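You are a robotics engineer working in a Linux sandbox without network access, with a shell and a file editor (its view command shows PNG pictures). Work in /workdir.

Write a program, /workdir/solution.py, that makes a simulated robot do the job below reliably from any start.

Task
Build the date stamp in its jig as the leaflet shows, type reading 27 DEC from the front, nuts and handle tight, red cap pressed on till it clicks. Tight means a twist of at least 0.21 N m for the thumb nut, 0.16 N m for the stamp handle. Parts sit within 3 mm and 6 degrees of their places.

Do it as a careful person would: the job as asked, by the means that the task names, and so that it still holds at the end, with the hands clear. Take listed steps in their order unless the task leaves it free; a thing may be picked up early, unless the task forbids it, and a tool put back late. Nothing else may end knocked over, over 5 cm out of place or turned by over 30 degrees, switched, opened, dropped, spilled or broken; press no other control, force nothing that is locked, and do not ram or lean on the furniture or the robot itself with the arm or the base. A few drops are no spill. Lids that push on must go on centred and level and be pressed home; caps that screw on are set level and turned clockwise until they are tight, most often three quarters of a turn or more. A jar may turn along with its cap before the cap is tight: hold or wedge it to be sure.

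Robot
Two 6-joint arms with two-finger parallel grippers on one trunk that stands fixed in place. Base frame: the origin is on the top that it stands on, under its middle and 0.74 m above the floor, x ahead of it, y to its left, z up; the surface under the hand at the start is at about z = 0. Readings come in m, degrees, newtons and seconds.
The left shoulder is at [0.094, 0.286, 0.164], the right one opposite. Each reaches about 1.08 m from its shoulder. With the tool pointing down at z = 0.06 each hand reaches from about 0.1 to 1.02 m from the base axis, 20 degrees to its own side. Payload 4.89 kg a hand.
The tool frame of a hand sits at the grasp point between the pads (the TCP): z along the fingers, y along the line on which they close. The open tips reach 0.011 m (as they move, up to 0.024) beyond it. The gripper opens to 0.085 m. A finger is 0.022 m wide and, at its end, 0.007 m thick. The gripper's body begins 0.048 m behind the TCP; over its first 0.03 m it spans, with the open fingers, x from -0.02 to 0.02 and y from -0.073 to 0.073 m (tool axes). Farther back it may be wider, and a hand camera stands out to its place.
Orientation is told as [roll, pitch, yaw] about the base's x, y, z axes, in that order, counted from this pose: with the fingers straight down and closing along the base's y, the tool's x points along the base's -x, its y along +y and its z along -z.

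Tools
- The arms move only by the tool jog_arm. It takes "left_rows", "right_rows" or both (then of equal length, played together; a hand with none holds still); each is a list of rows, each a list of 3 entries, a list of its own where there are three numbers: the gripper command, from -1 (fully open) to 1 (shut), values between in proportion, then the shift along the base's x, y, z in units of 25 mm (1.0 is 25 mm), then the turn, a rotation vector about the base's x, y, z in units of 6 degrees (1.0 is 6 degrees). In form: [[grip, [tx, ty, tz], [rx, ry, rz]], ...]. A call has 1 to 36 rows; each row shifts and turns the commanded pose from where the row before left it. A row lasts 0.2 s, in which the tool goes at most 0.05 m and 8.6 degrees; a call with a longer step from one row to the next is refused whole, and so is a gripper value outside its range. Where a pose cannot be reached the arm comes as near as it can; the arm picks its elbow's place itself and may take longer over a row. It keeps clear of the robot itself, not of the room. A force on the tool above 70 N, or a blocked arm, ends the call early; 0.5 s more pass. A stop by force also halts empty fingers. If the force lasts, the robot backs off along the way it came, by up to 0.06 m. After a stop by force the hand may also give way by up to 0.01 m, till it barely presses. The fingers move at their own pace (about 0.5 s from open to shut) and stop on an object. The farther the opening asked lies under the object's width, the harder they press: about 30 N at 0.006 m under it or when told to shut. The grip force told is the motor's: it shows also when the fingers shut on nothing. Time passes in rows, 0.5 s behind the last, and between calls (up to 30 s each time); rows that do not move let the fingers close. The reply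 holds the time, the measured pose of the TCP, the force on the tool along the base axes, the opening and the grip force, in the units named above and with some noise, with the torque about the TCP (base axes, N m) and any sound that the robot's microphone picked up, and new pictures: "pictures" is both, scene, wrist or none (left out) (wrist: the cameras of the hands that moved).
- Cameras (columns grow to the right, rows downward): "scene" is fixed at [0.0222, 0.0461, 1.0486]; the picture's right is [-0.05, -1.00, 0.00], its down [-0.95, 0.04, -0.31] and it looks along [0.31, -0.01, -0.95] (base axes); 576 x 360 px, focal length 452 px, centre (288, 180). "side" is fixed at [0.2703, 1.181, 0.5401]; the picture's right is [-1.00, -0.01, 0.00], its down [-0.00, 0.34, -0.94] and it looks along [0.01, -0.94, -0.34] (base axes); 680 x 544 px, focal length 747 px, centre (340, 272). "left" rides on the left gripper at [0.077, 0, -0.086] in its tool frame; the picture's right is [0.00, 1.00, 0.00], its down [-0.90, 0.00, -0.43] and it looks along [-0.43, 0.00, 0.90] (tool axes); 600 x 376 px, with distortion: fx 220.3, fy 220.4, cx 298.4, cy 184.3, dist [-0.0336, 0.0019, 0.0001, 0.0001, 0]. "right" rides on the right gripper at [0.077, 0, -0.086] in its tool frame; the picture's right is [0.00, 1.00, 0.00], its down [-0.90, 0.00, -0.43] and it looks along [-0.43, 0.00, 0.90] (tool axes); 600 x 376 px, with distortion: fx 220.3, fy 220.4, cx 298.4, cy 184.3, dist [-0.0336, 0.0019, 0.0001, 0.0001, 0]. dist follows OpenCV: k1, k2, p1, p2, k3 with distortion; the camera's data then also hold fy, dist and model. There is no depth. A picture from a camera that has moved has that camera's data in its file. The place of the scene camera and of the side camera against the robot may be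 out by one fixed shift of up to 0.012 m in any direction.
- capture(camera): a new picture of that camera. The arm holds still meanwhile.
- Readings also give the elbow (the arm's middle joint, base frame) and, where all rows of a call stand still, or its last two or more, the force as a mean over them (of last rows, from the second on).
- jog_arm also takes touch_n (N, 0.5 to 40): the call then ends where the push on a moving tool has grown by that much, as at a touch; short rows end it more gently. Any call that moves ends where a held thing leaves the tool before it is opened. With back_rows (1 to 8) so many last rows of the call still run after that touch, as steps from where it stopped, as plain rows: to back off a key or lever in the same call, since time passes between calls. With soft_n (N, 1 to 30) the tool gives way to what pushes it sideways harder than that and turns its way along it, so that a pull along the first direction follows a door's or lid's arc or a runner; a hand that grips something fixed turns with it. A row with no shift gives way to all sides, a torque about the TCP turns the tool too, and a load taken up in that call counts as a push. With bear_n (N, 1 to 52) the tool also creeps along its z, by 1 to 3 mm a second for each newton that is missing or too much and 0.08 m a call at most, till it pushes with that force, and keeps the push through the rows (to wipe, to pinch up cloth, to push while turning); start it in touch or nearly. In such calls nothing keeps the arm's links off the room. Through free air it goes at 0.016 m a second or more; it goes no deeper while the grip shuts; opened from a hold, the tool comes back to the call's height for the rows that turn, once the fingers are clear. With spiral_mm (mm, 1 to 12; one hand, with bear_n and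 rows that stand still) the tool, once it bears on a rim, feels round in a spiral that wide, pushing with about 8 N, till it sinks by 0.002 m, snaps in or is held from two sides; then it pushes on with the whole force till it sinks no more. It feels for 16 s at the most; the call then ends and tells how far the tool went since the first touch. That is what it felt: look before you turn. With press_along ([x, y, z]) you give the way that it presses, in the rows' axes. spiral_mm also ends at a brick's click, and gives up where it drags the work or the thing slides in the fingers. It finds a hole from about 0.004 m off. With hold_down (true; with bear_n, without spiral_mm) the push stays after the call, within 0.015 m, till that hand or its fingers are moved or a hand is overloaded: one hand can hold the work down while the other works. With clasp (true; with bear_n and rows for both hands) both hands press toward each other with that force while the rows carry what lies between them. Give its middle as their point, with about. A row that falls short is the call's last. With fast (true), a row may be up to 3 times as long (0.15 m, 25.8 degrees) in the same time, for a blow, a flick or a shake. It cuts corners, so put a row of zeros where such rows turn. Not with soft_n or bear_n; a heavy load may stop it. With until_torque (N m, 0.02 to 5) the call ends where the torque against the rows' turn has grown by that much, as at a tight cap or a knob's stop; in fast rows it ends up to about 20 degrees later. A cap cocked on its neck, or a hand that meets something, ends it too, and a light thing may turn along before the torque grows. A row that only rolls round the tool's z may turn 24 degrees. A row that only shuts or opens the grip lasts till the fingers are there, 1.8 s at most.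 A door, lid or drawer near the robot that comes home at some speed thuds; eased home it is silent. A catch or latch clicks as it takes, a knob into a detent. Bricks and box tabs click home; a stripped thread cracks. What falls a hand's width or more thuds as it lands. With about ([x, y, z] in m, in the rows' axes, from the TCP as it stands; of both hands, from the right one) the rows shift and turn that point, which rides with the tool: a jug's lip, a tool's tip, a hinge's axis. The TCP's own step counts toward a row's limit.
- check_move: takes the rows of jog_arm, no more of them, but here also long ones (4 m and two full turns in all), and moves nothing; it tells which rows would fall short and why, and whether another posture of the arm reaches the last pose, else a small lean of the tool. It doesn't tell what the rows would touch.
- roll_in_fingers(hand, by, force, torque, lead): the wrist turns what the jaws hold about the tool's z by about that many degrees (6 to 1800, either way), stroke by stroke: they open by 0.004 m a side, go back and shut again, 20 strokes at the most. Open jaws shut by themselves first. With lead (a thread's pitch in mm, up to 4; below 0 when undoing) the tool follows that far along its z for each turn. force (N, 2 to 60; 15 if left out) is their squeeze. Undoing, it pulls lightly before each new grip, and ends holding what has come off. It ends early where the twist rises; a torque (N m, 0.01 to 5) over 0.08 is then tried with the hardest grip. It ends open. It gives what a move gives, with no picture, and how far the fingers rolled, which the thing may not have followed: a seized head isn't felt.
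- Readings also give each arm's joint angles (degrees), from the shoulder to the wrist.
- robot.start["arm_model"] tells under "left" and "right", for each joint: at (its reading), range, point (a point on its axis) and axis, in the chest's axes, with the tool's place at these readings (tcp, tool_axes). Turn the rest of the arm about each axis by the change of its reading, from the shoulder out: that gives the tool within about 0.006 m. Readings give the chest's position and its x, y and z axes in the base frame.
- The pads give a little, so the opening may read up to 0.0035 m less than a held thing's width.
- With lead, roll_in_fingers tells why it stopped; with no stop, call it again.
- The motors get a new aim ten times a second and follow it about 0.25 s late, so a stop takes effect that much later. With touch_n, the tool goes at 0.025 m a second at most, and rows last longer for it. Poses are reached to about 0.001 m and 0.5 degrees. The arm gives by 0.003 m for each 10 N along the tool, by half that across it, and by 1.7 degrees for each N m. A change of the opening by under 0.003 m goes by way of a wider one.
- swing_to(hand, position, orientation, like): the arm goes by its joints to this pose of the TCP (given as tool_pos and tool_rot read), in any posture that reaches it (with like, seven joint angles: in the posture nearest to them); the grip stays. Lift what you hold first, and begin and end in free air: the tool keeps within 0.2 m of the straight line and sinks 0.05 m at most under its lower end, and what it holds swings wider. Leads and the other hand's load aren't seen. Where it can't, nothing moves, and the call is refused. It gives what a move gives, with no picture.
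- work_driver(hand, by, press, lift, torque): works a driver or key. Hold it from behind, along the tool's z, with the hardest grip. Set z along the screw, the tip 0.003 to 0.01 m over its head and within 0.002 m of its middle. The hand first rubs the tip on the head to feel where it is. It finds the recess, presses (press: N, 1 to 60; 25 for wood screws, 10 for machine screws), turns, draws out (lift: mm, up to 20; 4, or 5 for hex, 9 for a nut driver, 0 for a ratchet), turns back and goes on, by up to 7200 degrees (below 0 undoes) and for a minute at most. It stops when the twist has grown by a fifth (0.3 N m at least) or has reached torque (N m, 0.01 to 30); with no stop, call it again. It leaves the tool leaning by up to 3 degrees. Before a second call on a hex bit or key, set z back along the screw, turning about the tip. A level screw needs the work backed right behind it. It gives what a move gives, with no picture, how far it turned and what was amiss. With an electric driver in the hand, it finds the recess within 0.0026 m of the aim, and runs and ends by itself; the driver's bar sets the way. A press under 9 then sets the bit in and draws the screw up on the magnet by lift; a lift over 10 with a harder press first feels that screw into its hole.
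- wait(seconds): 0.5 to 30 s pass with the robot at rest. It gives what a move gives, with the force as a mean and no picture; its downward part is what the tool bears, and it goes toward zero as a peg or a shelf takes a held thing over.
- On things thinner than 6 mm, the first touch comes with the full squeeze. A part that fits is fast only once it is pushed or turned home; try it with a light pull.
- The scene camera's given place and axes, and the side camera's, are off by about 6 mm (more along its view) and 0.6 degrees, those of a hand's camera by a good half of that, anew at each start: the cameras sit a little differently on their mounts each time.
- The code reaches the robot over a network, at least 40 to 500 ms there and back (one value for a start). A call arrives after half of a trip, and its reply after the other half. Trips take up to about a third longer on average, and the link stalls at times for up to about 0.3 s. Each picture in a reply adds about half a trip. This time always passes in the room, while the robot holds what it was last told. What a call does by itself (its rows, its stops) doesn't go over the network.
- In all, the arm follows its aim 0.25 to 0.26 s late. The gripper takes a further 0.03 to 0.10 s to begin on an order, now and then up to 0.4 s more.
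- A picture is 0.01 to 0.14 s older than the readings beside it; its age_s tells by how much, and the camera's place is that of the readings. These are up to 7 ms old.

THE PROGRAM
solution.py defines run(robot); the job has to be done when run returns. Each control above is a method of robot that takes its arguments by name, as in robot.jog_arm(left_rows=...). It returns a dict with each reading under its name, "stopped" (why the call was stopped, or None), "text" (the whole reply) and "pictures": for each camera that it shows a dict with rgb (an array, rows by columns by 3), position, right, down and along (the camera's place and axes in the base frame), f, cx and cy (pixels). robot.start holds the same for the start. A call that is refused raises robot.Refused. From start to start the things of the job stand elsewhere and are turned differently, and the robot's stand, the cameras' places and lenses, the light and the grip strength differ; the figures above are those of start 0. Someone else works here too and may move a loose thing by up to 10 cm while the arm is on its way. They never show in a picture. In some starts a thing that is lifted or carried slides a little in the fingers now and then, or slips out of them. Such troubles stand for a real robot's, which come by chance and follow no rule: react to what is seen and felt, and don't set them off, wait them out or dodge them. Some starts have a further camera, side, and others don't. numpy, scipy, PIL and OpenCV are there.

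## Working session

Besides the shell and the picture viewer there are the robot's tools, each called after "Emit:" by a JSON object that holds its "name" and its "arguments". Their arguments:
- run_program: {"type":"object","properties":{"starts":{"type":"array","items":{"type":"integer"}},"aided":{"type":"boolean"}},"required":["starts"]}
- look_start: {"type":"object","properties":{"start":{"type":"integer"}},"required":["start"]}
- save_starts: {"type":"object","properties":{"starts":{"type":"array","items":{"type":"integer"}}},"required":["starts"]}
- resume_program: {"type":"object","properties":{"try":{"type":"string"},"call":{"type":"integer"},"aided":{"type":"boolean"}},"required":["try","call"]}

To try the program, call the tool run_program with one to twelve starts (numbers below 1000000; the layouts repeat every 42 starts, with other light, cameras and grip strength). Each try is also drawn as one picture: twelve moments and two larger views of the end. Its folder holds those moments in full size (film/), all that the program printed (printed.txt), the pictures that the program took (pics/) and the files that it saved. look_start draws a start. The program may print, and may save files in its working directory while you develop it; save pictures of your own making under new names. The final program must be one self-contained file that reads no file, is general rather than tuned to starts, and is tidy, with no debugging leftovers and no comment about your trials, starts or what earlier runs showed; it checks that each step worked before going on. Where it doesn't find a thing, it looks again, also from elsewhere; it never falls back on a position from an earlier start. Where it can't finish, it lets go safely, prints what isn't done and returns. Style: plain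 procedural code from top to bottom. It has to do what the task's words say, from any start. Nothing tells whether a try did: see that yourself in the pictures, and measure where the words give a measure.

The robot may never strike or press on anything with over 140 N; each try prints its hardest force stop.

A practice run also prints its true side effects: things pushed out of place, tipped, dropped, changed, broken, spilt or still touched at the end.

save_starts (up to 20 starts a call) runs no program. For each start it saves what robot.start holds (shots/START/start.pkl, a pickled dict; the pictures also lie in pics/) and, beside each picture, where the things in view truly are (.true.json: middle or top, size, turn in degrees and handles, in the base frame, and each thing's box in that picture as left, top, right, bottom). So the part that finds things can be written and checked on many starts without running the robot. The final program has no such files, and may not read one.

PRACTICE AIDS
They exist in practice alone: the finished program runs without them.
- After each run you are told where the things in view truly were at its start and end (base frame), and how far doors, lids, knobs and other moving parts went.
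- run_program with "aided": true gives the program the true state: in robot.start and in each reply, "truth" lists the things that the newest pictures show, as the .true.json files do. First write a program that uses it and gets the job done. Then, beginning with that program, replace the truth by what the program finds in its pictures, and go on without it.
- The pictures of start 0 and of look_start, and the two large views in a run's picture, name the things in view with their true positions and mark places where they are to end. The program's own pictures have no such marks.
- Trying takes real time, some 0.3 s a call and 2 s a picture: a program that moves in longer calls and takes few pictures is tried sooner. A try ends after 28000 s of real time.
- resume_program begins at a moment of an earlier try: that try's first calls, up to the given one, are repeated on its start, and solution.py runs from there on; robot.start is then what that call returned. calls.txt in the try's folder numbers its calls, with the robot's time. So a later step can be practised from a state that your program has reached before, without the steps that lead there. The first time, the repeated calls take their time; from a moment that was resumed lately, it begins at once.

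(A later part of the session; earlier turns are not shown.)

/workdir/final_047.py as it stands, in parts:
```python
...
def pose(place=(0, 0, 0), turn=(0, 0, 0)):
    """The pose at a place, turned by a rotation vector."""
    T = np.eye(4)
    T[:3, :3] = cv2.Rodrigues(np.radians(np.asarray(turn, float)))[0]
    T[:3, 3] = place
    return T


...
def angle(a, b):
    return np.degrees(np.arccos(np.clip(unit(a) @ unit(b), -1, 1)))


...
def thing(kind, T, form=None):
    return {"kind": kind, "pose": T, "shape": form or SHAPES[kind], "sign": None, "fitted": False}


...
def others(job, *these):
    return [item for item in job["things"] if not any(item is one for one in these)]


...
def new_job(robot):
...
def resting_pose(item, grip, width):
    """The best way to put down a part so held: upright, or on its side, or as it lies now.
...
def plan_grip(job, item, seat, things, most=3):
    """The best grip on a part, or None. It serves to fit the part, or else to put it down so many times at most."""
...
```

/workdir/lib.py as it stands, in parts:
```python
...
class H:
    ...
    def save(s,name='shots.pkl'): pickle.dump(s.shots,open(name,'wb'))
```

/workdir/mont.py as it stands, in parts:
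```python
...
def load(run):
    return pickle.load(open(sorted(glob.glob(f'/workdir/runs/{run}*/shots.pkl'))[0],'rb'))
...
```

Emit:
{"name": "run_program", "arguments": {"starts": [5043,5044,5045,5046,5047,5048,5049,5050,5051]}}

```text
start 5043: the program ran to its end; ended at 1164 s after 743 calls; force stops 0; side effects: none; picture: runs/051_start5043/film.png
truly, at the start (base frame, m): type block letter c middle [0.315, 0.36, 0.026], turned -93.0 degrees; type block seven middle [0.215, 0.031, 0.02], turned -174.0 degrees; type block letter e middle [0.308, 0.246, 0.026], turned -93.0 degrees; type block two middle [0.21, 0.297, 0.02], turned 8.0 degrees; type block letter d middle [0.322, 0.195, 0.02], turned 12.0 degrees; stamp top plate middle [0.215, -0.254, 0.011], turned -91.0 degrees; thumb nut middle [0.28, -0.147, 0.016], turned -90.0 degrees; thumb nut middle [0.28, -0.205, 0.016], turned -90.0 degrees; stamp handle middle [0.28, -0.265, 0.045], turned -90.0 degrees; red handle cap middle [0.28, -0.323, 0.016], turned -90.0 degrees; date stamp leaflet middle [0.569, -0.194, 0.133], turned -99.0 degrees; green staff t-shirt middle [0.557, 0.193, 0.044]; type block letter n middle [0.372, 0.319, 0.026], turned -93.0 degrees; type block five middle [0.368, 0.243, 0.026], turned -93.0 degrees; type case middle [0.341, 0.301, 0.013], turned -93.0 degrees; type block one middle [0.31, 0.284, 0.026], turned -93.0 degrees
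truly, at the end (base frame, m): type block letter c middle [0.31, -0.008, 0.034], turned -90.0 degrees; type block seven middle [0.31, 0.073, 0.034], turned -90.0 degrees; type block letter e middle [0.31, 0.016, 0.034], turned -90.0 degrees; type block two middle [0.31, 0.098, 0.034], turned -90.0 degrees; type block letter d middle [0.31, 0.039, 0.034], turned -90.0 degrees; stamp top plate middle [0.309, 0.045, 0.064], turned -90.0 degrees; thumb nut middle [0.309, 0.126, 0.069], turned 77.0 degrees; thumb nut middle [0.31, -0.038, 0.069], turned 113.0 degrees; stamp handle middle [0.309, 0.045, 0.099], turned 141.0 degrees; red handle cap middle [0.309, 0.045, 0.136], turned -67.0 degrees; type block letter n middle [0.373, 0.319, 0.026], turned -93.0 degrees; type block one middle [0.311, 0.284, 0.026], turned -93.0 degrees; type case middle [0.342, 0.301, 0.013], turned -93.0 degrees; date stamp leaflet middle [0.569, -0.194, 0.133], turned -99.0 degrees; type block five middle [0.368, 0.243, 0.026], turned -94.0 degrees; stamp parts board middle [0.31, -0.235, 0.011], turned -90.0 degrees
type block 2: fitted
type block 7: fitted
type block D: fitted
type block E: fitted
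type block C: fitted
top plate: fitted
left thumb nut: fitted
right thumb nut: the fingers missed the nut; looking again
right thumb nut: fitted
handle: fitted
red cap: the cap slipped out of the fingers; looking again
red cap: fitted

start 5044: the program ran to its end; ended at 1202 s after 775 calls; force stops 0; side effects: none; picture: runs/051_start5044/film.png
truly, at the start (base frame, m): type block letter c middle [0.171, 0.376, 0.026], turned -84.0 degrees; type block seven middle [0.104, 0.061, 0.02], turned 72.0 degrees; type block letter e middle [0.184, 0.263, 0.026], turned -84.0 degrees; type block two middle [0.286, 0.16, 0.02], turned 134.0 degrees; type block letter d middle [0.239, 0.307, 0.026], turned -84.0 degrees; stamp top plate middle [0.284, -0.294, 0.017], turned -51.0 degrees; thumb nut middle [0.174, -0.161, 0.016], turned -125.0 degrees; thumb nut middle [0.167, -0.218, 0.016], turned -48.0 degrees; stamp handle middle [0.18, -0.272, 0.045], turned -91.0 degrees; red handle cap middle [0.178, -0.33, 0.016], turned -91.0 degrees; green staff t-shirt middle [0.457, 0.193, 0.044]; stamp frame middle [0.21, 0.045, 0.048], turned -90.0 degrees; date stamp leaflet middle [0.5, -0.183, 0.133], turned -88.0 degrees; blue stamp jig middle [0.21, 0.045, 0.014], turned -90.0 degrees; type block five middle [0.243, 0.269, 0.026], turned -84.0 degrees; type block one middle [0.18, 0.3, 0.026], turned -84.0 degrees
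truly, at the end (base frame, m): type block letter c middle [0.21, -0.008, 0.034], turned -90.0 degrees; type block seven middle [0.21, 0.073, 0.034], turned -90.0 degrees; type block letter e middle [0.21, 0.016, 0.034], turned -90.0 degrees; type block two middle [0.21, 0.097, 0.034], turned -90.0 degrees; type block letter d middle [0.21, 0.039, 0.034], turned -90.0 degrees; stamp top plate middle [0.21, 0.045, 0.064], turned 90.0 degrees; thumb nut middle [0.21, 0.127, 0.069], turned 75.0 degrees; thumb nut middle [0.211, -0.037, 0.069], turned 142.0 degrees; stamp handle middle [0.21, 0.045, 0.099], turned -100.0 degrees; red handle cap middle [0.21, 0.045, 0.136], turned 7.0 degrees; date stamp leaflet middle [0.5, -0.183, 0.133], turned -88.0 degrees; type block letter n middle [0.213, 0.322, 0.026], turned -106.0 degrees; green staff t-shirt middle [0.457, 0.193, 0.044]; type case middle [0.18, 0.313, 0.013], turned -106.0 degrees; stamp parts board middle [0.21, -0.243, 0.011], turned -91.0 degrees; type block five middle [0.192, 0.249, 0.026], turned -106.0 degrees
type block 2: fitted
type block 7: fitted
type block D: fitted
type block E: fitted
type block C: fitted
top plate: fitted
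left thumb nut: fitted
right thumb nut: the nut slipped out of the fingers; looking again
right thumb nut: fitted
handle: fitted
red cap: fitted

start 5045: the simulator could not run this start; take another

start 5046: the program ran to its end; ended at 1318 s after 869 calls; force stops 0; side effects: none; picture: runs/051_start5046/film.png
truly, at the start (base frame, m): type block letter c middle [0.243, 0.325, 0.026], turned -75.0 degrees; type block seven middle [0.158, 0.26, 0.02], turned 58.0 degrees; type block letter e middle [0.272, 0.215, 0.026], turned -75.0 degrees; type block two middle [0.392, 0.175, 0.02], turned -67.0 degrees; type block letter d middle [0.321, 0.267, 0.026], turned -75.0 degrees; stamp top plate middle [0.257, -0.429, 0.011], turned 12.0 degrees; thumb nut middle [0.216, -0.203, 0.016], turned -2.0 degrees; thumb nut middle [0.231, -0.248, 0.016], turned -90.0 degrees; stamp handle middle [0.231, -0.308, 0.045], turned -90.0 degrees; red handle cap middle [0.231, -0.366, 0.016], turned -90.0 degrees; date stamp leaflet middle [0.51, -0.242, 0.133], turned -101.0 degrees; green staff t-shirt middle [0.507, 0.143, 0.044]; stamp frame middle [0.26, -0.005, 0.048], turned -90.0 degrees; type block letter n middle [0.311, 0.303, 0.026], turned -75.0 degrees; blue stamp jig middle [0.26, -0.005, 0.014], turned -90.0 degrees; stamp parts board middle [0.261, -0.278, 0.011], turned -90.0 degrees
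truly, at the end (base frame, m): type block letter c middle [0.26, -0.059, 0.034], turned -90.0 degrees; type block seven middle [0.26, 0.024, 0.034], turned -90.0 degrees; type block letter e middle [0.26, -0.035, 0.034], turned -89.0 degrees; type block two middle [0.259, 0.047, 0.034], turned -90.0 degrees; type block letter d middle [0.26, -0.011, 0.034], turned -90.0 degrees; stamp top plate middle [0.26, -0.005, 0.064], turned 90.0 degrees; thumb nut middle [0.26, 0.076, 0.069], turned 112.0 degrees; thumb nut middle [0.26, -0.088, 0.069], turned -26.0 degrees; stamp handle middle [0.26, -0.005, 0.099], turned 84.0 degrees; red handle cap middle [0.26, -0.005, 0.136], turned 52.0 degrees; date stamp leaflet middle [0.51, -0.242, 0.133], turned -101.0 degrees; type block letter n middle [0.312, 0.303, 0.026], turned -75.0 degrees; type case middle [0.288, 0.277, 0.013], turned -75.0 degrees; type block five middle [0.332, 0.229, 0.026], turned -75.0 degrees; type block one middle [0.264, 0.251, 0.026], turned -75.0 degrees; stamp parts board middle [0.261, -0.278, 0.011], turned -90.0 degrees
type block 2: fitted
type block 7: fitted
type block D: fitted
type block E: fitted
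type block C: fitted
top plate: fitted
left thumb nut: fitted
right thumb nut: fitted
handle: fitted
red cap: fitted

start 5047: the program ran to its end; ended at 1116 s after 607 calls; force stops 0; side effects: none; picture: runs/051_start5047/film.png
truly, at the start (base frame, m): type block letter c middle [0.277, 0.358, 0.026], turned -91.0 degrees; type block seven middle [0.421, 0.278, 0.02], turned 128.0 degrees; type block letter e middle [0.276, 0.244, 0.026], turned -91.0 degrees; type block two middle [0.228, 0.046, 0.02], turned -2.0 degrees; type block letter d middle [0.336, 0.281, 0.026], turned -91.0 degrees; stamp top plate middle [0.403, -0.295, 0.016], turned -125.0 degrees; thumb nut middle [0.28, -0.147, 0.016], turned -90.0 degrees; thumb nut middle [0.28, -0.205, 0.016], turned -90.0 degrees; stamp handle middle [0.28, -0.265, 0.045], turned -90.0 degrees; red handle cap middle [0.252, -0.448, 0.008], turned -95.0 degrees; light switch rocker middle [0.736, 0.5, 0.453], turned to 7.0 degrees (shut -7.0, open 7.0); date stamp leaflet middle [0.592, -0.258, 0.133], turned -92.0 degrees; green staff t-shirt middle [0.557, 0.193, 0.044]; stamp frame middle [0.31, 0.045, 0.048], turned -90.0 degrees; blue stamp jig middle [0.31, 0.045, 0.014], turned -90.0 degrees; type block letter n middle [0.337, 0.319, 0.026], turned -91.0 degrees
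truly, at the end (base frame, m): type block letter c middle [0.31, -0.008, 0.034], turned -90.0 degrees; type block seven middle [0.309, 0.074, 0.034], turned -90.0 degrees; type block letter e middle [0.31, 0.016, 0.034], turned -90.0 degrees; type block two middle [0.309, 0.098, 0.034], turned -90.0 degrees; type block letter d middle [0.31, 0.041, 0.034], turned -90.0 degrees; stamp top plate middle [0.31, 0.046, 0.064], turned -90.0 degrees; thumb nut middle [0.309, 0.127, 0.069], turned 32.0 degrees; thumb nut middle [0.31, -0.037, 0.069], turned 90.0 degrees; stamp handle middle [0.31, 0.046, 0.099], turned 159.0 degrees; red handle cap middle [0.31, 0.046, 0.136], turned -96.0 degrees; type block letter n middle [0.336, 0.319, 0.026], turned -91.0 degrees; date stamp leaflet middle [0.592, -0.258, 0.133], turned -92.0 degrees; type case middle [0.306, 0.301, 0.013], turned -90.0 degrees; type block one middle [0.276, 0.282, 0.026], turned -90.0 degrees; type block five middle [0.336, 0.243, 0.026], turned -90.0 degrees; stamp parts board middle [0.31, -0.235, 0.011], turned -90.0 degrees
truly, parts that move: light switch rocker turns from -7 (shut) to 7 (open) degrees: 7 at the start, 7 to 7 on the way, 7 at the end
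type block 2: fitted
type block 7: fitted
type block D: fitted
type block E: fitted
type block C: fitted
top plate: fitted
left thumb nut: fitted
right thumb nut: fitted
handle: fitted
red cap: fitted

start 5048: the program ran to its end; ended at 970 s after 605 calls; force stops 0; side effects: none; picture: runs/051_start5048/film.png
truly, at the start (base frame, m): type block letter c middle [0.33, 0.347, 0.026], turned -90.0 degrees; type block seven middle [0.456, 0.266, 0.01], turned 10.0 degrees; type block letter e middle [0.33, 0.233, 0.026], turned -90.0 degrees; type block two middle [0.278, 0.161, 0.02], turned 97.0 degrees; type block letter d middle [0.39, 0.271, 0.026], turned -90.0 degrees; stamp top plate middle [0.257, -0.266, 0.011], turned 97.0 degrees; thumb nut middle [0.35, -0.161, 0.016], turned 88.0 degrees; thumb nut middle [0.33, -0.205, 0.016], turned -90.0 degrees; stamp handle middle [0.33, -0.265, 0.045], turned -90.0 degrees; red handle cap middle [0.33, -0.323, 0.016], turned -90.0 degrees; date stamp leaflet middle [0.615, -0.196, 0.133], turned -101.0 degrees; type block letter n middle [0.39, 0.309, 0.026], turned -90.0 degrees; type block five middle [0.39, 0.233, 0.026], turned -90.0 degrees; green staff t-shirt middle [0.607, 0.193, 0.044]; type case middle [0.36, 0.29, 0.013], turned -90.0 degrees; type block one middle [0.33, 0.271, 0.026], turned -90.0 degrees
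truly, at the end (base frame, m): type block letter c middle [0.36, -0.009, 0.034], turned -90.0 degrees; type block seven middle [0.36, 0.073, 0.034], turned -90.0 degrees; type block letter e middle [0.36, 0.015, 0.034], turned -90.0 degrees; type block two middle [0.36, 0.097, 0.034], turned -90.0 degrees; type block letter d middle [0.36, 0.039, 0.034], turned -90.0 degrees; stamp top plate middle [0.36, 0.044, 0.064], turned 90.0 degrees; thumb nut middle [0.36, 0.127, 0.069], turned 153.0 degrees; thumb nut middle [0.36, -0.037, 0.069], turned 14.0 degrees; stamp handle middle [0.36, 0.044, 0.099], turned 107.0 degrees; red handle cap middle [0.36, 0.044, 0.136], turned -41.0 degrees; type block letter n middle [0.39, 0.309, 0.026], turned -90.0 degrees; type block one middle [0.33, 0.271, 0.026], turned -90.0 degrees; type case middle [0.36, 0.29, 0.013], turned -90.0 degrees; type block five middle [0.39, 0.233, 0.026], turned -90.0 degrees; stamp parts board middle [0.36, -0.235, 0.011], turned -90.0 degrees; date stamp leaflet middle [0.615, -0.196, 0.133], turned -101.0 degrees
type block 2: fitted
type block 7: fitted
type block D: fitted
type block E: fitted
type block C: fitted
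top plate: fitted
left thumb nut: fitted
right thumb nut: fitted
handle: fitted
red cap: fitted

start 5049: the program ran to its end; ended at 1049 s after 594 calls; force stops 0; side effects: none; picture: runs/051_start5049/film.png
truly, at the start (base frame, m): type block letter c middle [0.354, 0.331, 0.026], turned -88.0 degrees; type block seven middle [0.419, 0.414, 0.02], turned 39.0 degrees; type block letter e middle [0.358, 0.217, 0.026], turned -88.0 degrees; type block two middle [0.279, 0.371, 0.02], turned 89.0 degrees; type block letter d middle [0.416, 0.257, 0.026], turned -88.0 degrees; stamp top plate middle [0.438, -0.227, 0.022], turned -44.0 degrees; thumb nut middle [0.33, -0.147, 0.016], turned -90.0 degrees; thumb nut middle [0.33, -0.205, 0.016], turned -90.0 degrees; stamp handle middle [0.33, -0.265, 0.045], turned -90.0 degrees; red handle cap middle [0.31, -0.339, 0.016], turned -62.0 degrees; date stamp leaflet middle [0.646, -0.221, 0.133], turned -88.0 degrees; type block letter n middle [0.415, 0.295, 0.026], turned -88.0 degrees; green staff t-shirt middle [0.607, 0.193, 0.044]; type block five middle [0.418, 0.219, 0.026], turned -88.0 degrees; type case middle [0.386, 0.275, 0.013], turned -88.0 degrees; type block one middle [0.356, 0.255, 0.026], turned -88.0 degrees
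truly, at the end (base frame, m): type block letter c middle [0.36, -0.009, 0.034], turned -89.0 degrees; type block seven middle [0.36, 0.074, 0.034], turned -90.0 degrees; type block letter e middle [0.36, 0.015, 0.034], turned -91.0 degrees; type block two middle [0.36, 0.098, 0.034], turned -90.0 degrees; type block letter d middle [0.36, 0.04, 0.034], turned -90.0 degrees; stamp top plate middle [0.361, 0.045, 0.064], turned 90.0 degrees; thumb nut middle [0.36, 0.127, 0.069], turned -15.0 degrees; thumb nut middle [0.361, -0.037, 0.069], turned 169.0 degrees; stamp handle middle [0.361, 0.045, 0.099], turned 108.0 degrees; red handle cap middle [0.361, 0.045, 0.136], turned -34.0 degrees; type block letter n middle [0.414, 0.295, 0.026], turned -88.0 degrees; type block one middle [0.356, 0.255, 0.026], turned -88.0 degrees; type case middle [0.385, 0.275, 0.013], turned -88.0 degrees; stamp parts board middle [0.36, -0.235, 0.011], turned -90.0 degrees; type block five middle [0.417, 0.219, 0.026], turned -88.0 degrees; date stamp leaflet middle [0.646, -0.221, 0.133], turned -88.0 degrees
type block 2: fitted
type block 7: fitted
type block D: fitted
type block E: fitted
type block C: fitted
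top plate: fitted
left thumb nut: fitted
right thumb nut: fitted
handle: fitted
red cap: fitted

start 5050: the program ran to its end; ended at 1068 s after 579 calls; force stops 0; side effects: none; picture: runs/051_start5050/film.png
truly, at the start (base frame, m): type block letter c middle [0.29, 0.322, 0.026], turned -85.0 degrees; type block seven middle [0.392, -0.005, 0.02], turned 163.0 degrees; type block letter e middle [0.3, 0.209, 0.026], turned -85.0 degrees; type block two middle [0.233, 0.202, 0.02], turned 97.0 degrees; type block letter d middle [0.356, 0.252, 0.026], turned -85.0 degrees; stamp top plate middle [0.383, -0.239, 0.016], turned 76.0 degrees; thumb nut middle [0.276, -0.175, 0.016], turned -4.0 degrees; thumb nut middle [0.28, -0.255, 0.016], turned -90.0 degrees; stamp handle middle [0.28, -0.315, 0.045], turned -90.0 degrees; red handle cap middle [0.201, -0.42, 0.008], turned -22.0 degrees; date stamp leaflet middle [0.579, -0.315, 0.133], turned -96.0 degrees; green staff t-shirt middle [0.557, 0.143, 0.044]; stamp frame middle [0.31, -0.005, 0.048], turned -90.0 degrees; blue stamp jig middle [0.31, -0.005, 0.014], turned -90.0 degrees; type block letter n middle [0.353, 0.29, 0.026], turned -85.0 degrees; type block five middle [0.36, 0.214, 0.026], turned -85.0 degrees
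truly, at the end (base frame, m): type block letter c middle [0.311, -0.059, 0.034], turned -90.0 degrees; type block seven middle [0.31, 0.024, 0.034], turned -90.0 degrees; type block letter e middle [0.31, -0.035, 0.034], turned -90.0 degrees; type block two middle [0.31, 0.047, 0.034], turned -90.0 degrees; type block letter d middle [0.31, -0.011, 0.034], turned -90.0 degrees; stamp top plate middle [0.31, -0.006, 0.064], turned 90.0 degrees; thumb nut middle [0.31, 0.077, 0.069], turned 90.0 degrees; thumb nut middle [0.31, -0.087, 0.069], turned 28.0 degrees; stamp handle middle [0.31, -0.006, 0.099], turned 119.0 degrees; red handle cap middle [0.31, -0.006, 0.136], turned 19.0 degrees; date stamp leaflet middle [0.579, -0.315, 0.133], turned -96.0 degrees; type block letter n middle [0.353, 0.29, 0.026], turned -85.0 degrees; stamp parts board middle [0.31, -0.285, 0.011], turned -90.0 degrees; type case middle [0.325, 0.268, 0.013], turned -85.0 degrees; type block one middle [0.297, 0.246, 0.026], turned -85.0 degrees; type block five middle [0.36, 0.214, 0.026], turned -85.0 degrees
type block 2: fitted
type block 7: fitted
type block D: fitted
type block E: fitted
type block C: fitted
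top plate: fitted
left thumb nut: fitted
right thumb nut: fitted
handle: fitted
red cap: fitted

start 5051: the program ran to its end; ended at 965 s after 574 calls; force stops 0; side effects: none; picture: runs/051_start5051/film.png
truly, at the start (base frame, m): type block letter c middle [0.286, 0.278, 0.026], turned -74.0 degrees; type block seven middle [0.215, 0.081, 0.02], turned -176.0 degrees; type block letter e middle [0.318, 0.168, 0.026], turned -74.0 degrees; type block two middle [0.424, 0.043, 0.02], turned -168.0 degrees; type block letter d middle [0.365, 0.221, 0.026], turned -74.0 degrees; stamp top plate middle [0.435, -0.259, 0.011], turned 74.0 degrees; thumb nut middle [0.28, -0.197, 0.016], turned -90.0 degrees; thumb nut middle [0.28, -0.255, 0.016], turned -90.0 degrees; stamp handle middle [0.28, -0.315, 0.045], turned -90.0 degrees; red handle cap middle [0.201, -0.469, 0.008], turned 119.0 degrees; green staff t-shirt middle [0.557, 0.143, 0.044]; date stamp leaflet middle [0.592, -0.292, 0.133], turned -91.0 degrees; type block five middle [0.375, 0.184, 0.026], turned -74.0 degrees; type block letter n middle [0.355, 0.257, 0.026], turned -74.0 degrees; type block one middle [0.307, 0.204, 0.026], turned -74.0 degrees; type case middle [0.331, 0.231, 0.013], turned -74.0 degrees
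truly, at the end (base frame, m): type block letter c middle [0.309, -0.059, 0.034], turned -90.0 degrees; type block seven middle [0.309, 0.023, 0.034], turned -90.0 degrees; type block letter e middle [0.309, -0.034, 0.034], turned -90.0 degrees; type block two middle [0.309, 0.047, 0.034], turned -90.0 degrees; type block letter d middle [0.31, -0.011, 0.034], turned -89.0 degrees; stamp top plate middle [0.31, -0.005, 0.064], turned 90.0 degrees; thumb nut middle [0.31, 0.077, 0.069], turned 4.0 degrees; thumb nut middle [0.309, -0.087, 0.069], turned 141.0 degrees; stamp handle middle [0.31, -0.005, 0.099], turned 119.0 degrees; red handle cap middle [0.31, -0.005, 0.136], turned -65.0 degrees; date stamp leaflet middle [0.592, -0.292, 0.133], turned -91.0 degrees; type block letter n middle [0.354, 0.257, 0.026], turned -74.0 degrees; stamp parts board middle [0.31, -0.285, 0.011], turned -90.0 degrees; type case middle [0.33, 0.231, 0.013], turned -74.0 degrees; type block one middle [0.307, 0.204, 0.026], turned -74.0 degrees; type block five middle [0.375, 0.184, 0.026], turned -74.0 degrees
type block 2: fitted
type block 7: fitted
type block D: fitted
type block E: fitted
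type block C: fitted
top plate: fitted
left thumb nut: fitted
right thumb nut: fitted
handle: fitted
red cap: fitted
```

```bash
cd /workdir; ls -la --time-style=full-iso runs/051_start5045; cat runs/051_start5045/printed.txt; echo; for d in runs/050_* runs/051_*; do echo $d $(stat -c '%y' $d/solution.py | cut -c12-19) $(stat -c '%y' $d/printed.txt | cut -c12-19) $(ls $d/pics 2>/dev/null | wc -l); done; ls -la --time-style=full-iso runs/051_start5045/pics 2>/dev/null | tail -12; ls runs/051_start5044; head -c 1200 runs/051_start5044/calls.txt; cmp solution.py final_047.py && echo same; uptime; ps aux --sort=-%cpu | head -5
```

```text
total 160
drwxr-xr-x   4 agent agent  4096 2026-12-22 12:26:37.778842793 +0000 .
drwxr-xr-x 184 agent agent  4096 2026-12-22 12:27:34.102845168 +0000 ..
drwxr-xr-x   2 agent agent 36864 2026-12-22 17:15:33.071573966 +0000 .link
drwxr-xr-x   2 agent agent 12288 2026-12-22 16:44:03.103332931 +0000 pics
-rw-r--r--   1 agent agent   343 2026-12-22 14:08:41.876417375 +0000 printed.txt
-rw-r--r--   1 agent agent 98102 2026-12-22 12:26:37.225860377 +0000 solution.py
type block 2: fitted
type block 7: fitted
type block D: fitted
type block E: fitted
type block C: fitted
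top plate: the plate slipped out of the fingers; looking again
top plate: fitted
left thumb nut: fitted
right thumb nut: the nut slipped out of the fingers; looking again
right thumb nut: the nut slipped out of the fingers; looking again

runs/050_start333 11:48:27 12:23:34 266
runs/051_start5043 12:27:08 12:59:02 260
runs/051_start5044 12:27:06 12:59:46 276
runs/051_start5045 12:26:37 14:08:41 302
runs/051_start5046 12:26:37 13:02:29 278
runs/051_start5047 12:27:34 12:56:12 230
runs/051_start5048 12:27:08 12:54:58 236
runs/051_start5049 12:26:37 12:54:38 230
runs/051_start5050 12:26:36 12:56:44 224
runs/051_start5051 12:27:05 12:53:41 226
-rw-r--r-- 1 agent agent    280 1970-01-01 00:00:00.000000000 +0000 843_right.json
-rw-r--r-- 1 agent agent 238736 1970-01-01 00:00:00.000000000 +0000 843_right.png
-rw-r--r-- 1 agent agent    276 1970-01-01 00:00:00.000000000 +0000 846_right.json
-rw-r--r-- 1 agent agent 250879 1970-01-01 00:00:00.000000000 +0000 846_right.png
-rw-r--r-- 1 agent agent    278 1970-01-01 00:00:00.000000000 +0000 850_right.json
-rw-r--r-- 1 agent agent 252666 1970-01-01 00:00:00.000000000 +0000 850_right.png
-rw-r--r-- 1 agent agent    279 1970-01-01 00:00:00.000000000 +0000 865_right.json
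-rw-r--r-- 1 agent agent 248088 1970-01-01 00:00:00.000000000 +0000 865_right.png
-rw-r--r-- 1 agent agent    277 1970-01-01 00:00:00.000000000 +0000 868_right.json
-rw-r--r-- 1 agent agent 249805 1970-01-01 00:00:00.000000000 +0000 868_right.png
-rw-r--r-- 1 agent agent    280 1970-01-01 00:00:00.000000000 +0000 872_right.json
-rw-r--r-- 1 agent agent 240838 1970-01-01 00:00:00.000000000 +0000 872_right.png
calls.txt
film
film.png
pics
printed.txt
solution.py
1 0.8 s jog_arm
2 3.7 s jog_arm
3 3.9 s check_move
4 5.1 s jog_arm
5 5.3 s capture
6 5.5 s check_move
7 7.2 s jog_arm
8 7.4 s capture
9 7.6 s check_move
10 9.5 s jog_arm
11 9.7 s capture
12 9.9 s check_move
13 11.8 s jog_arm
14 11.9 s capture
15 12.2 s check_move
16 13.9 s jog_arm
17 14.0 s capture
18 14.3 s check_move
19 16.0 s jog_arm
20 16.1 s capture
21 16.4 s check_move
22 18.3 s jog_arm
23 18.4 s check_move
24 19.7 s jog_arm
25 19.9 s capture
26 20.1 s check_move
27 21.8 s jog_arm
28 22.0 s capture
29 22.2 s check_move
30 24.1 s jog_arm
31 24.2 s capture
32 24.5 s check_move
33 26.4 s jog_arm
34 26.6 s capture
35 26.8 s check_move
36 28.5 s jog_arm
37 28.6 s capture
38 28.9 s check_move
39 30.6 s jog_arm
40 30.7 s capture
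41 33.2 s check_move
42 36.9 s jog_arm
43 37.0 s capture
44 37.3 s check_move
45 40.6 s jog_arm
46 40.8 s capture
47 41.0 s check_move
48 44.3 s jog_arm
49 44.5 s capture
50 44.8 s check_move
51 48.4 s jog_arm
52 48.7 s check_move
53 52.4 s jog_arm
54 52.5 s capture
55 52.8 s check_move
56 56.1 s jog_arm
57 56.2 s capture
58 56.5 s check_move
59 59.8 s jog_arm
60 60.0 s capture
61 76.5 s check_move
62 78.5 s jog_arm
63 78.7 s capture
64 79.7 s check_move
65 same
 17:16:02 up  5:45,  0 users,  load average: 0.65, 0.92, 0.97
USER       PID %CPU %MEM    VSZ   RSS TTY      STAT START   TIME COMMAND
root         1  0.2  0.3  65196 13116 ?        S<Ll 11:30   1:00 /process_api --firecracker-init --addr 0.0.0.0:2024 --max-ws-buffer-size 32768 --block-local-connections --log-vsock-port 5002 --control-vsock-port 5001 --listen-vsock-port 2024 --tcp-readiness-only --auth-required
root      2067  0.1  0.0      0     0 ?        I    17:15   0:00 [kdamond.0]
root        50  0.0  0.0      0     0 ?        I    11:30   0:02 [kworker/1:1-cgroup_pidlist_destroy]
```

View /workdir/runs/051_start5044/film.png

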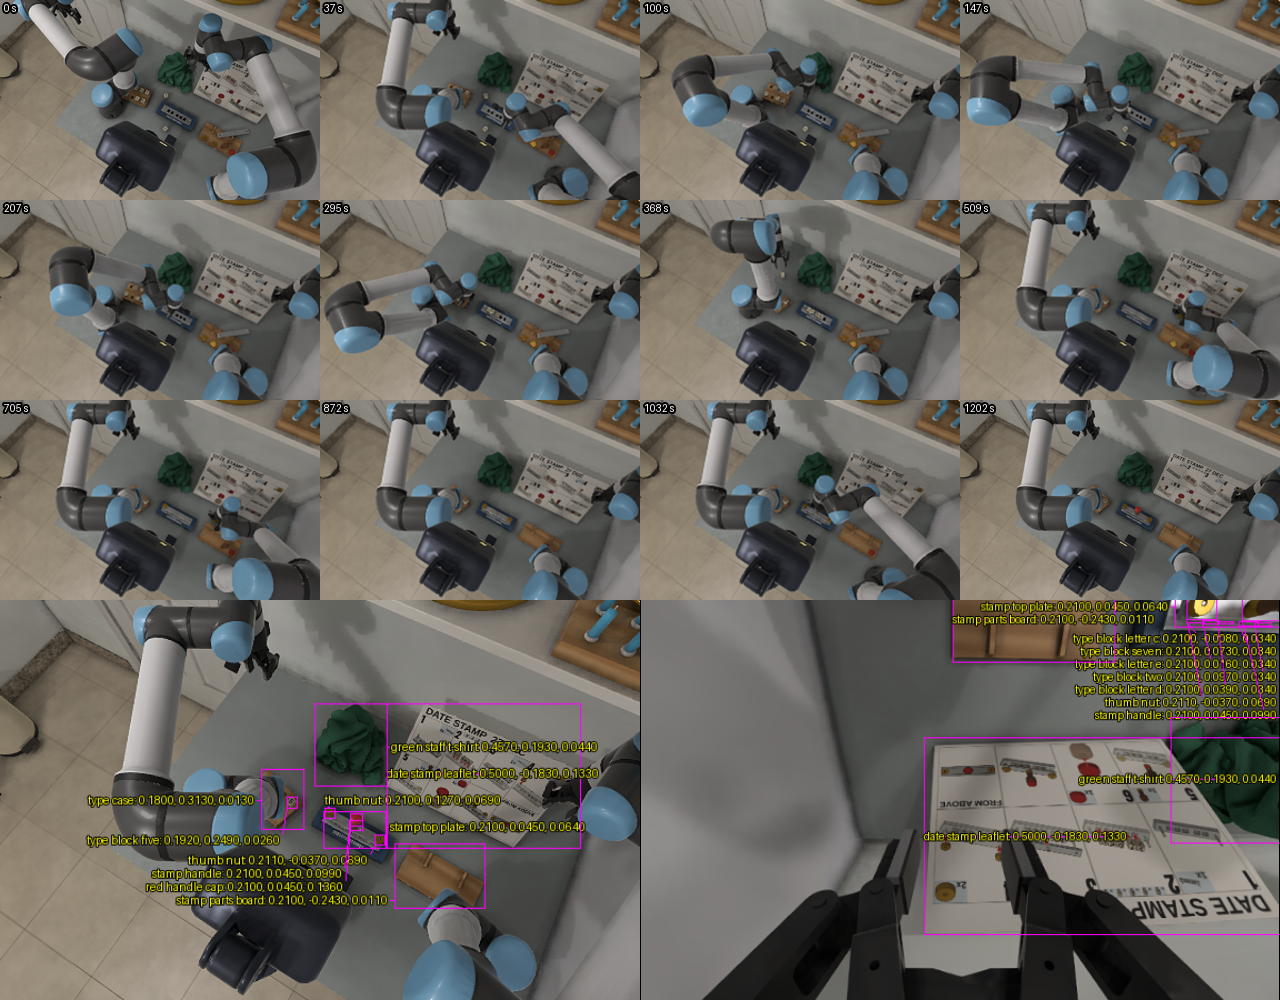

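```bash
cd /workdir; timeout 60 python3 - <<'E'
import glob, os
from PIL import Image, ImageDraw
def mont(fs, out, cols, w):
    h = w*376//600
    im = Image.new("RGB", (cols*w, -(-len(fs)//cols)*h))
    for k, f in enumerate(fs):
        p = Image.open(f).convert("RGB").resize((w, h))
        ImageDraw.Draw(p).text((4, 4), os.path.basename(f), fill="yellow")
        im.paste(p, (k % cols*w, k//cols*h))
    im.save(out)
num = lambda f: int(os.path.basename(f).split("_")[0])
fs = sorted(glob.glob("runs/051_start5045/pics/*.png"), key=num)
print([os.path.basename(f) for f in fs[-40:]])
mont(fs[-20:], "v/end5045.png", 4, 480)
fs = sorted(glob.glob("runs/051_start5044/pics/*_left.png"), key=num)
print(len(fs), [num(f) for f in fs])
mont(fs[-42:], "v/case5044.png", 6, 320)
E
```

```text
['629_right.png', '640_left.png', '643_left.png', '646_left.png', '650_left.png', '653_left.png', '656_left.png', '661_right.png', '664_right.png', '667_right.png', '670_right.png', '673_right.png', '676_right.png', '679_right.png', '682_right.png', '686_right.png', '701_right.png', '704_right.png', '708_right.png', '723_right.png', '726_right.png', '731_right.png', '745_right.png', '748_right.png', '752_right.png', '769_right.png', '772_right.png', '776_right.png', '792_right.png', '795_right.png', '799_right.png', '817_left.png', '820_left.png', '827_right.png', '843_right.png', '846_right.png', '850_right.png', '865_right.png', '868_right.png', '872_right.png']
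64 [0, 6, 9, 12, 16, 19, 22, 62, 65, 69, 73, 78, 84, 93, 97, 109, 112, 116, 119, 124, 142, 145, 149, 161, 164, 174, 177, 180, 184, 188, 203, 206, 211, 219, 224, 232, 236, 239, 242, 246, 262, 265, 270, 277, 279, 288, 291, 294, 297, 302, 317, 320, 324, 333, 342, 351, 354, 357, 360, 644, 647, 651, 664, 667]
```

View /workdir/v/end5045.png

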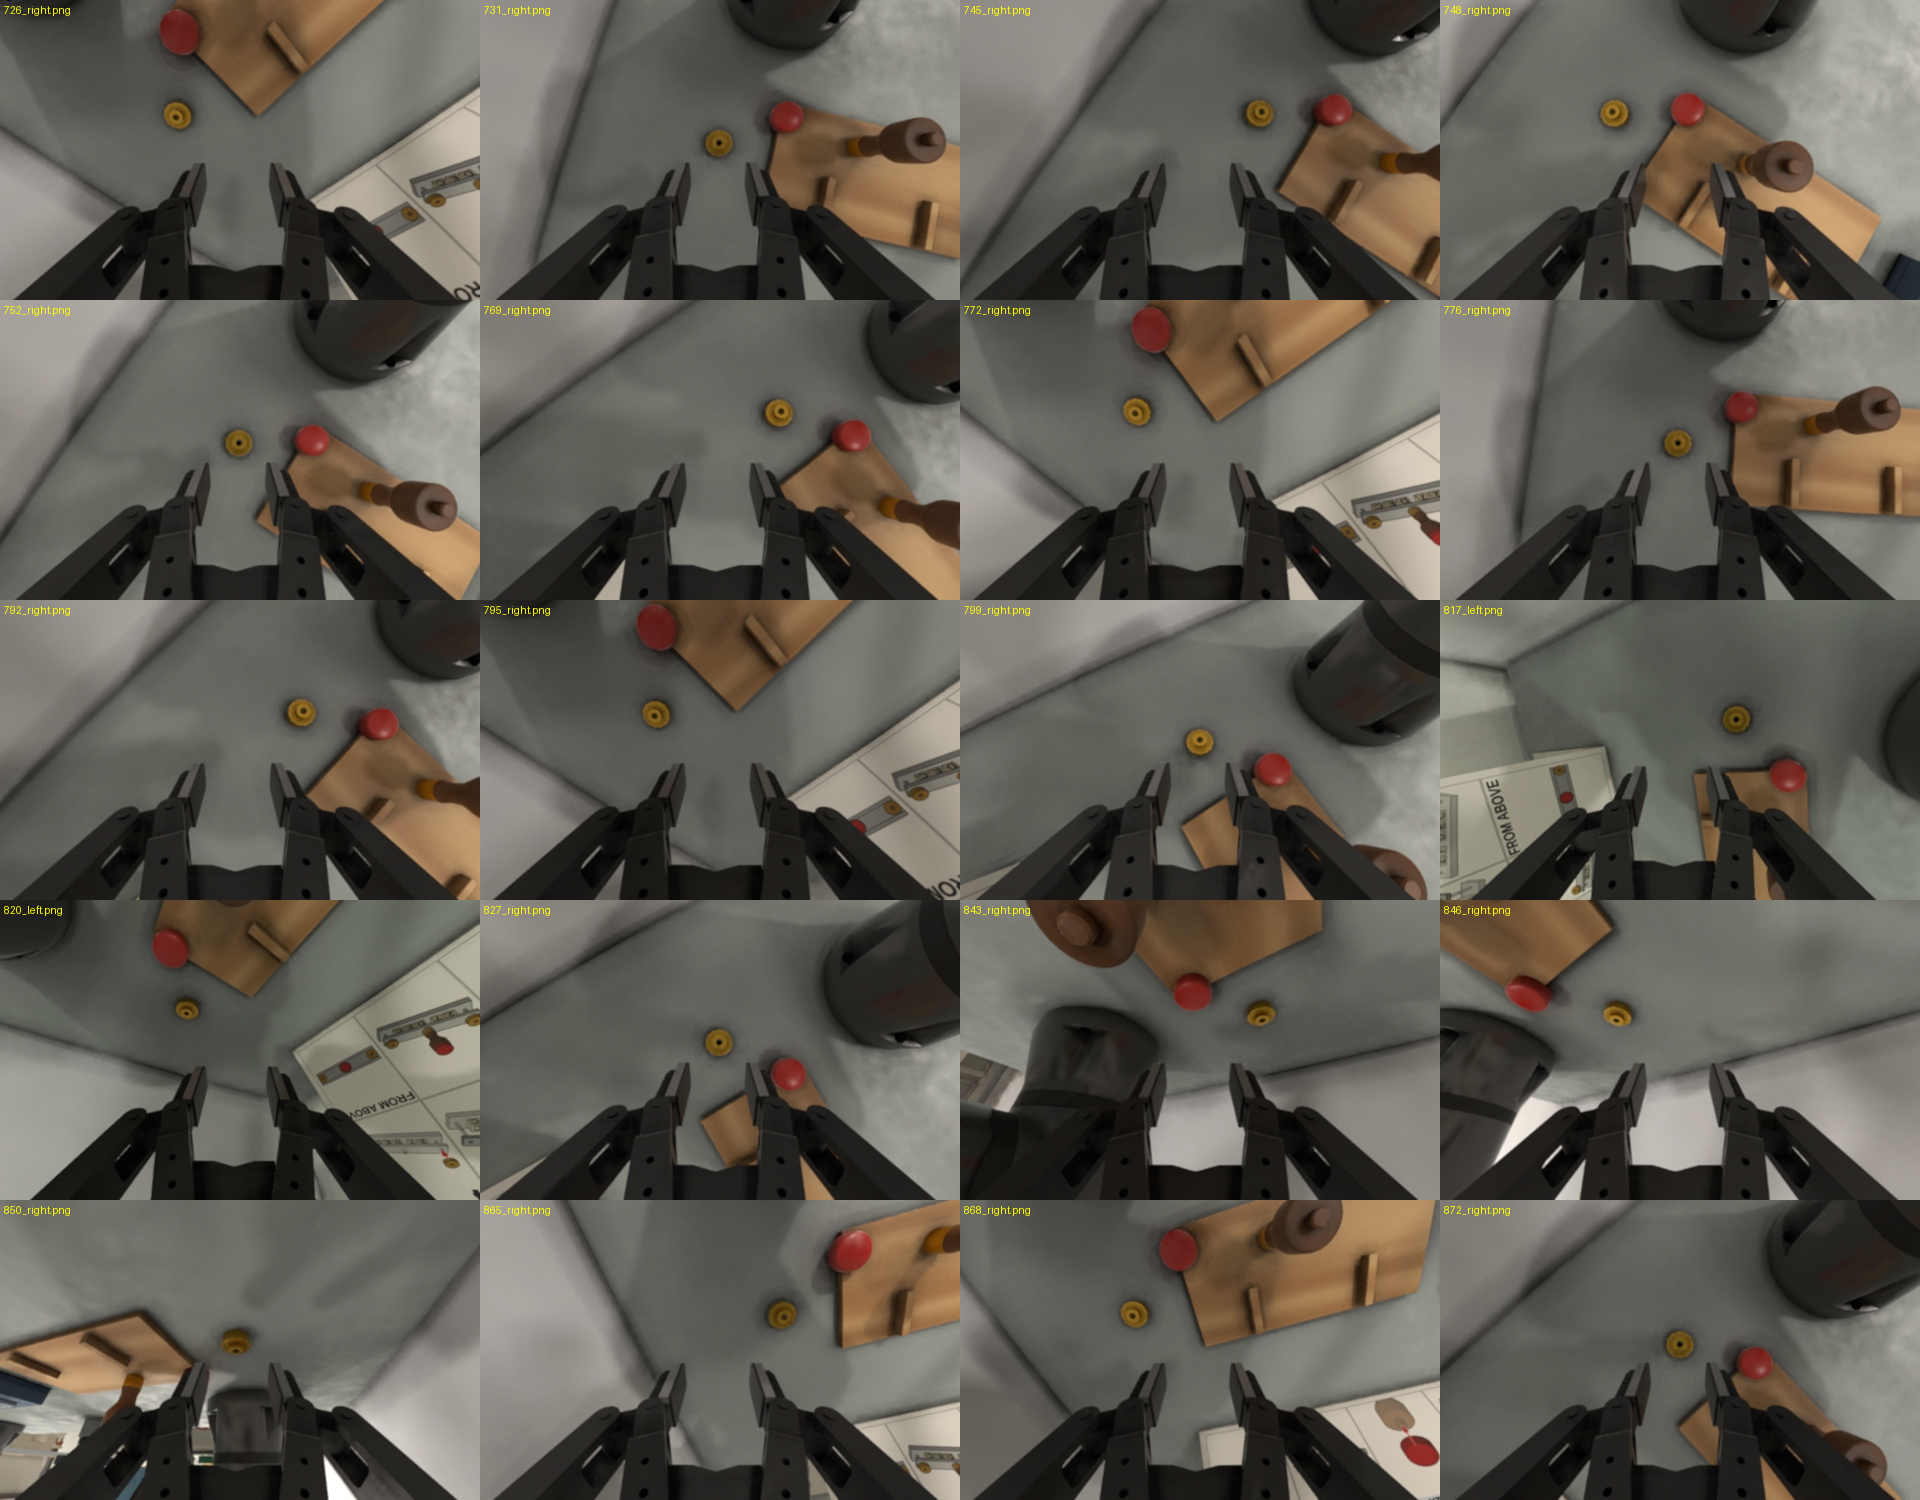

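View /workdir/v/case5044.png

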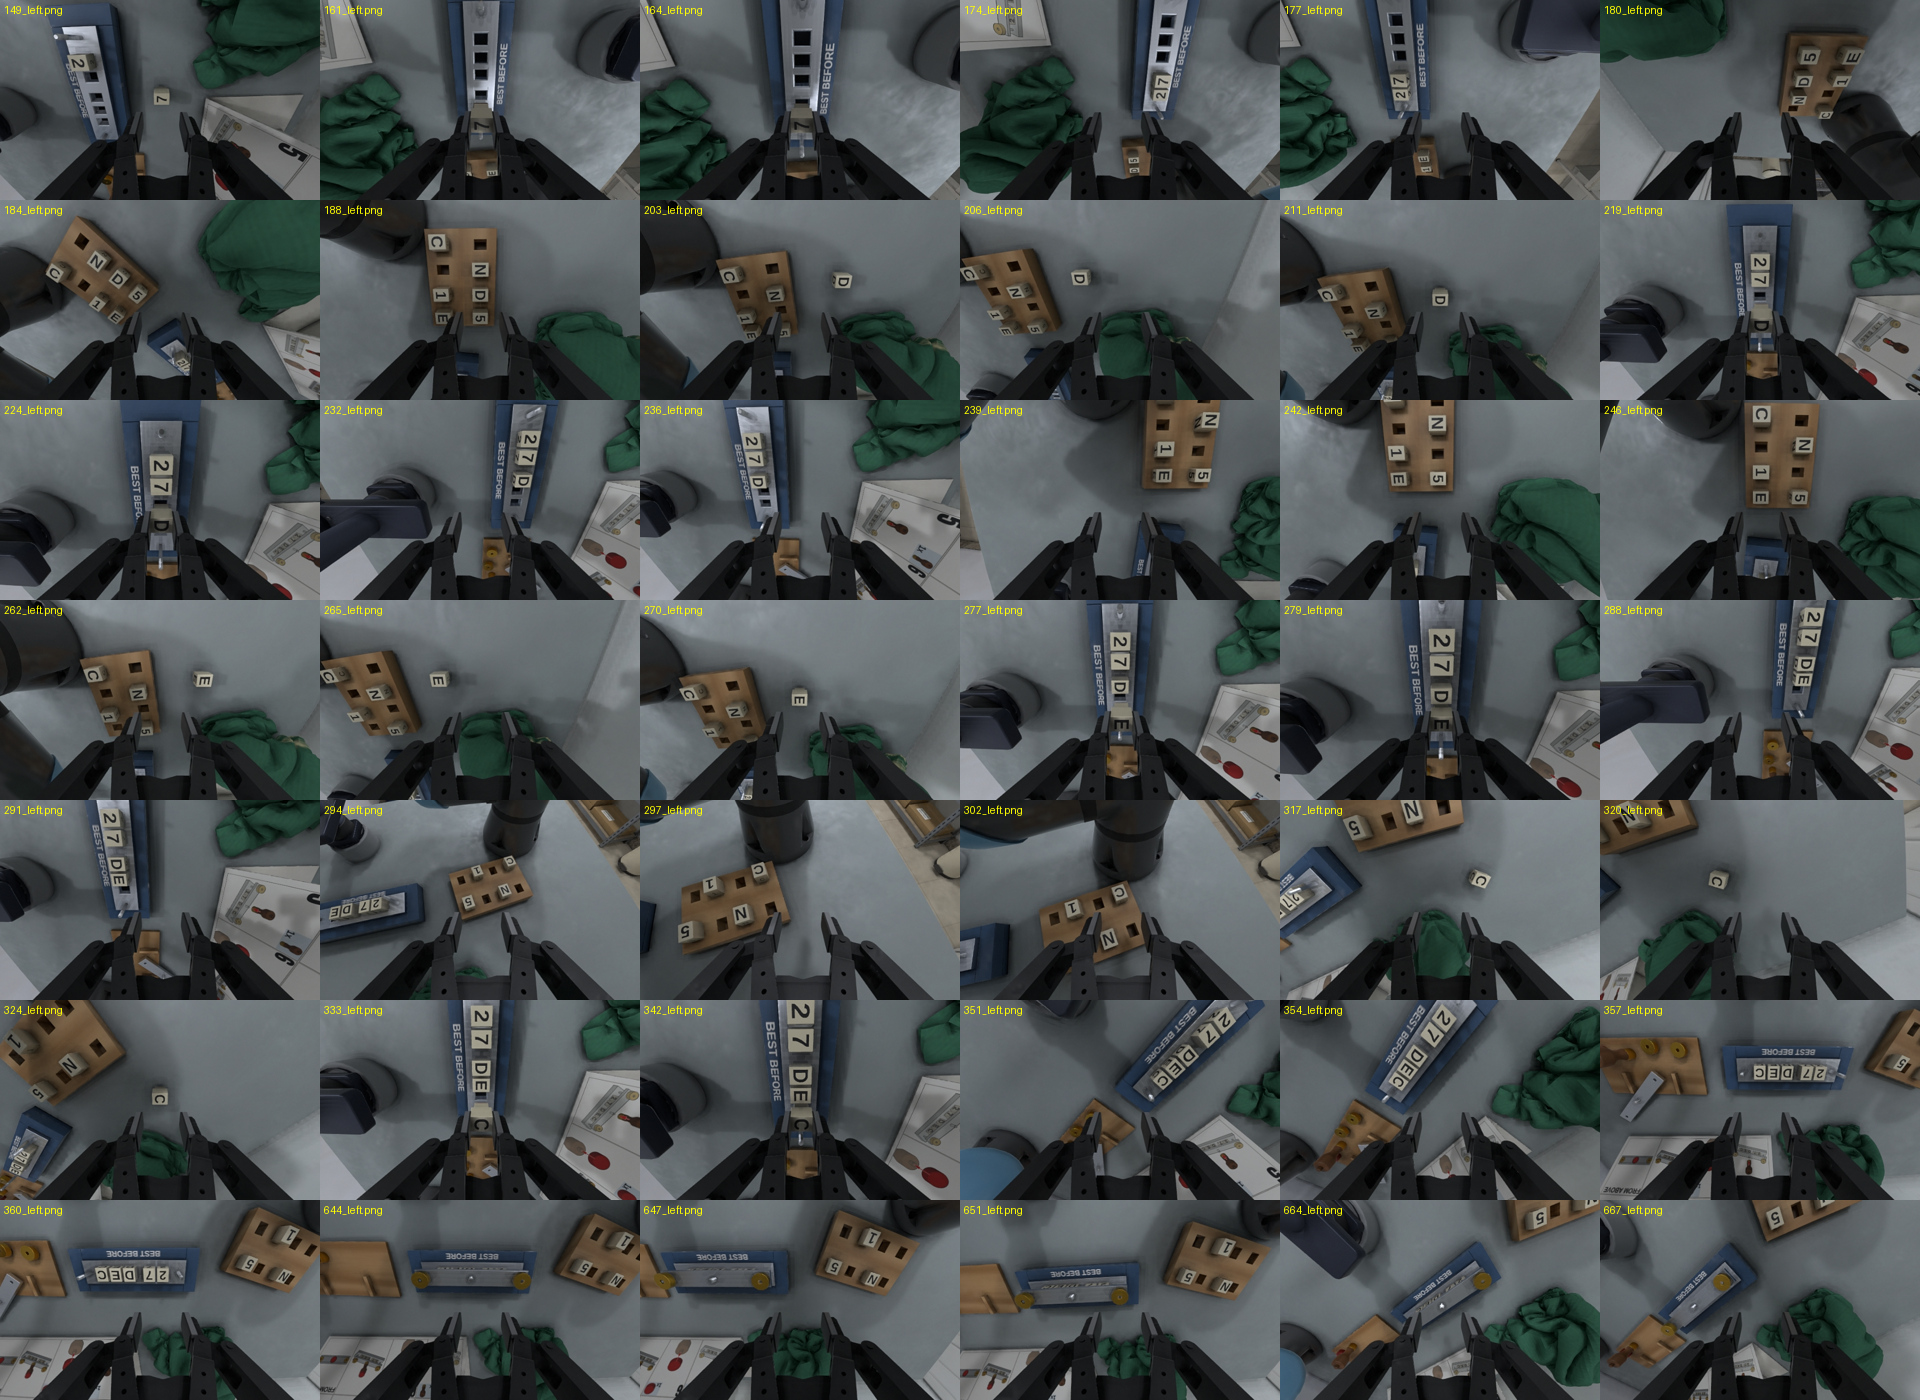

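```bash
cd /workdir; ls shots | tr '\n' ' ' | cut -c1-300; echo; cat > nutcheck.py <<'E'
import glob, json, pickle, time, types, collections
import numpy as np
import final_047 as S
d = [p for p in glob.glob("shots/*") if int(p.split("/")[1]) % 42 == 5][0]
job = S.new_job(types.SimpleNamespace(start=pickle.load(open(d + "/start.pkl", "rb"))))
job["width"] = dict.fromkeys(S.SIDES, 46.)
def ground(name, u, v, z):
    c = json.load(open(f"runs/051_start5045/pics/{name}.json"))
    r = np.array(c["along"]) + (u - c["cx"]) / c["f"] * np.array(c["right"]) + (v - c["cy"]) / c["f"] * np.array(c["down"])
    p = 1000 * np.array(c["position"]); return p + r * (z - p[2]) / r[2]
at, wall = ground("731_right", 299, 179, 10), ground("731_right", 97, 190, 0)
print("nut", at.round(), "wall", wall.round(), flush=True)
job["table"].update(right=wall[1], left=600, back=700)
nut = S.thing("nut", S.pose((at[0], at[1], 15), (180, 0, 0)))
frame = dict(S.thing("frame", S.pose((260, 0, 0), (0, 0, -90))), fitted=True)
job["things"] += [frame, nut]
seat = {"base": frame, "place": (82, 0, 62), "sign": None}
things = S.others(job, nut)
t = time.time(); plan = S.plan_grip(job, nut, seat, things)
stages, P = S.resting_pose(nut, plan["pose"], plan["width"])
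print("first grip lean", round(S.angle(plan["tool"][:3, 2], -S.UP)), "stages", stages, "axis tilt when put down", round(S.angle(P[:3, 2], S.UP)), round(time.time() - t, 2), "s", flush=True)
for spot in ((400, -300, 0), (500, -200, 0)):
    for yaw in (0, 90, 180):
        t = time.time()
        nxt = S.plan_grip(job, dict(nut, pose=S.pose(spot, S.UP * yaw) @ P), seat, things, stages - 1)
        print(spot, yaw, "next grip:", nxt and round(S.angle(nxt["tool"][:3, 2], -S.UP)), round(time.time() - t, 2), "s", flush=True)
E
timeout 90 python3 nutcheck.py
```

```text
0 1 10 11 12 13 14 15 16 17 18 19 2 20 21 22 23 24 25 26 27 28 29 3 30 31 32 33 34 35 36 37 38 39 4 40 41 5 6 7 8 9 

nut [ 257. -460.   10.] wall [ 309. -634.    0.]
first grip lean 45 stages 3 axis tilt when put down 180 1.05 s
(400, -300, 0) 0 next grip: None 0.27 s
(400, -300, 0) 90 next grip: None 0.27 s
(400, -300, 0) 180 next grip: None 1.43 s
(500, -200, 0) 0 next grip: None 0.27 s
(500, -200, 0) 90 next grip: None 0.26 s
(500, -200, 0) 180 next grip: None 1.59 s
```

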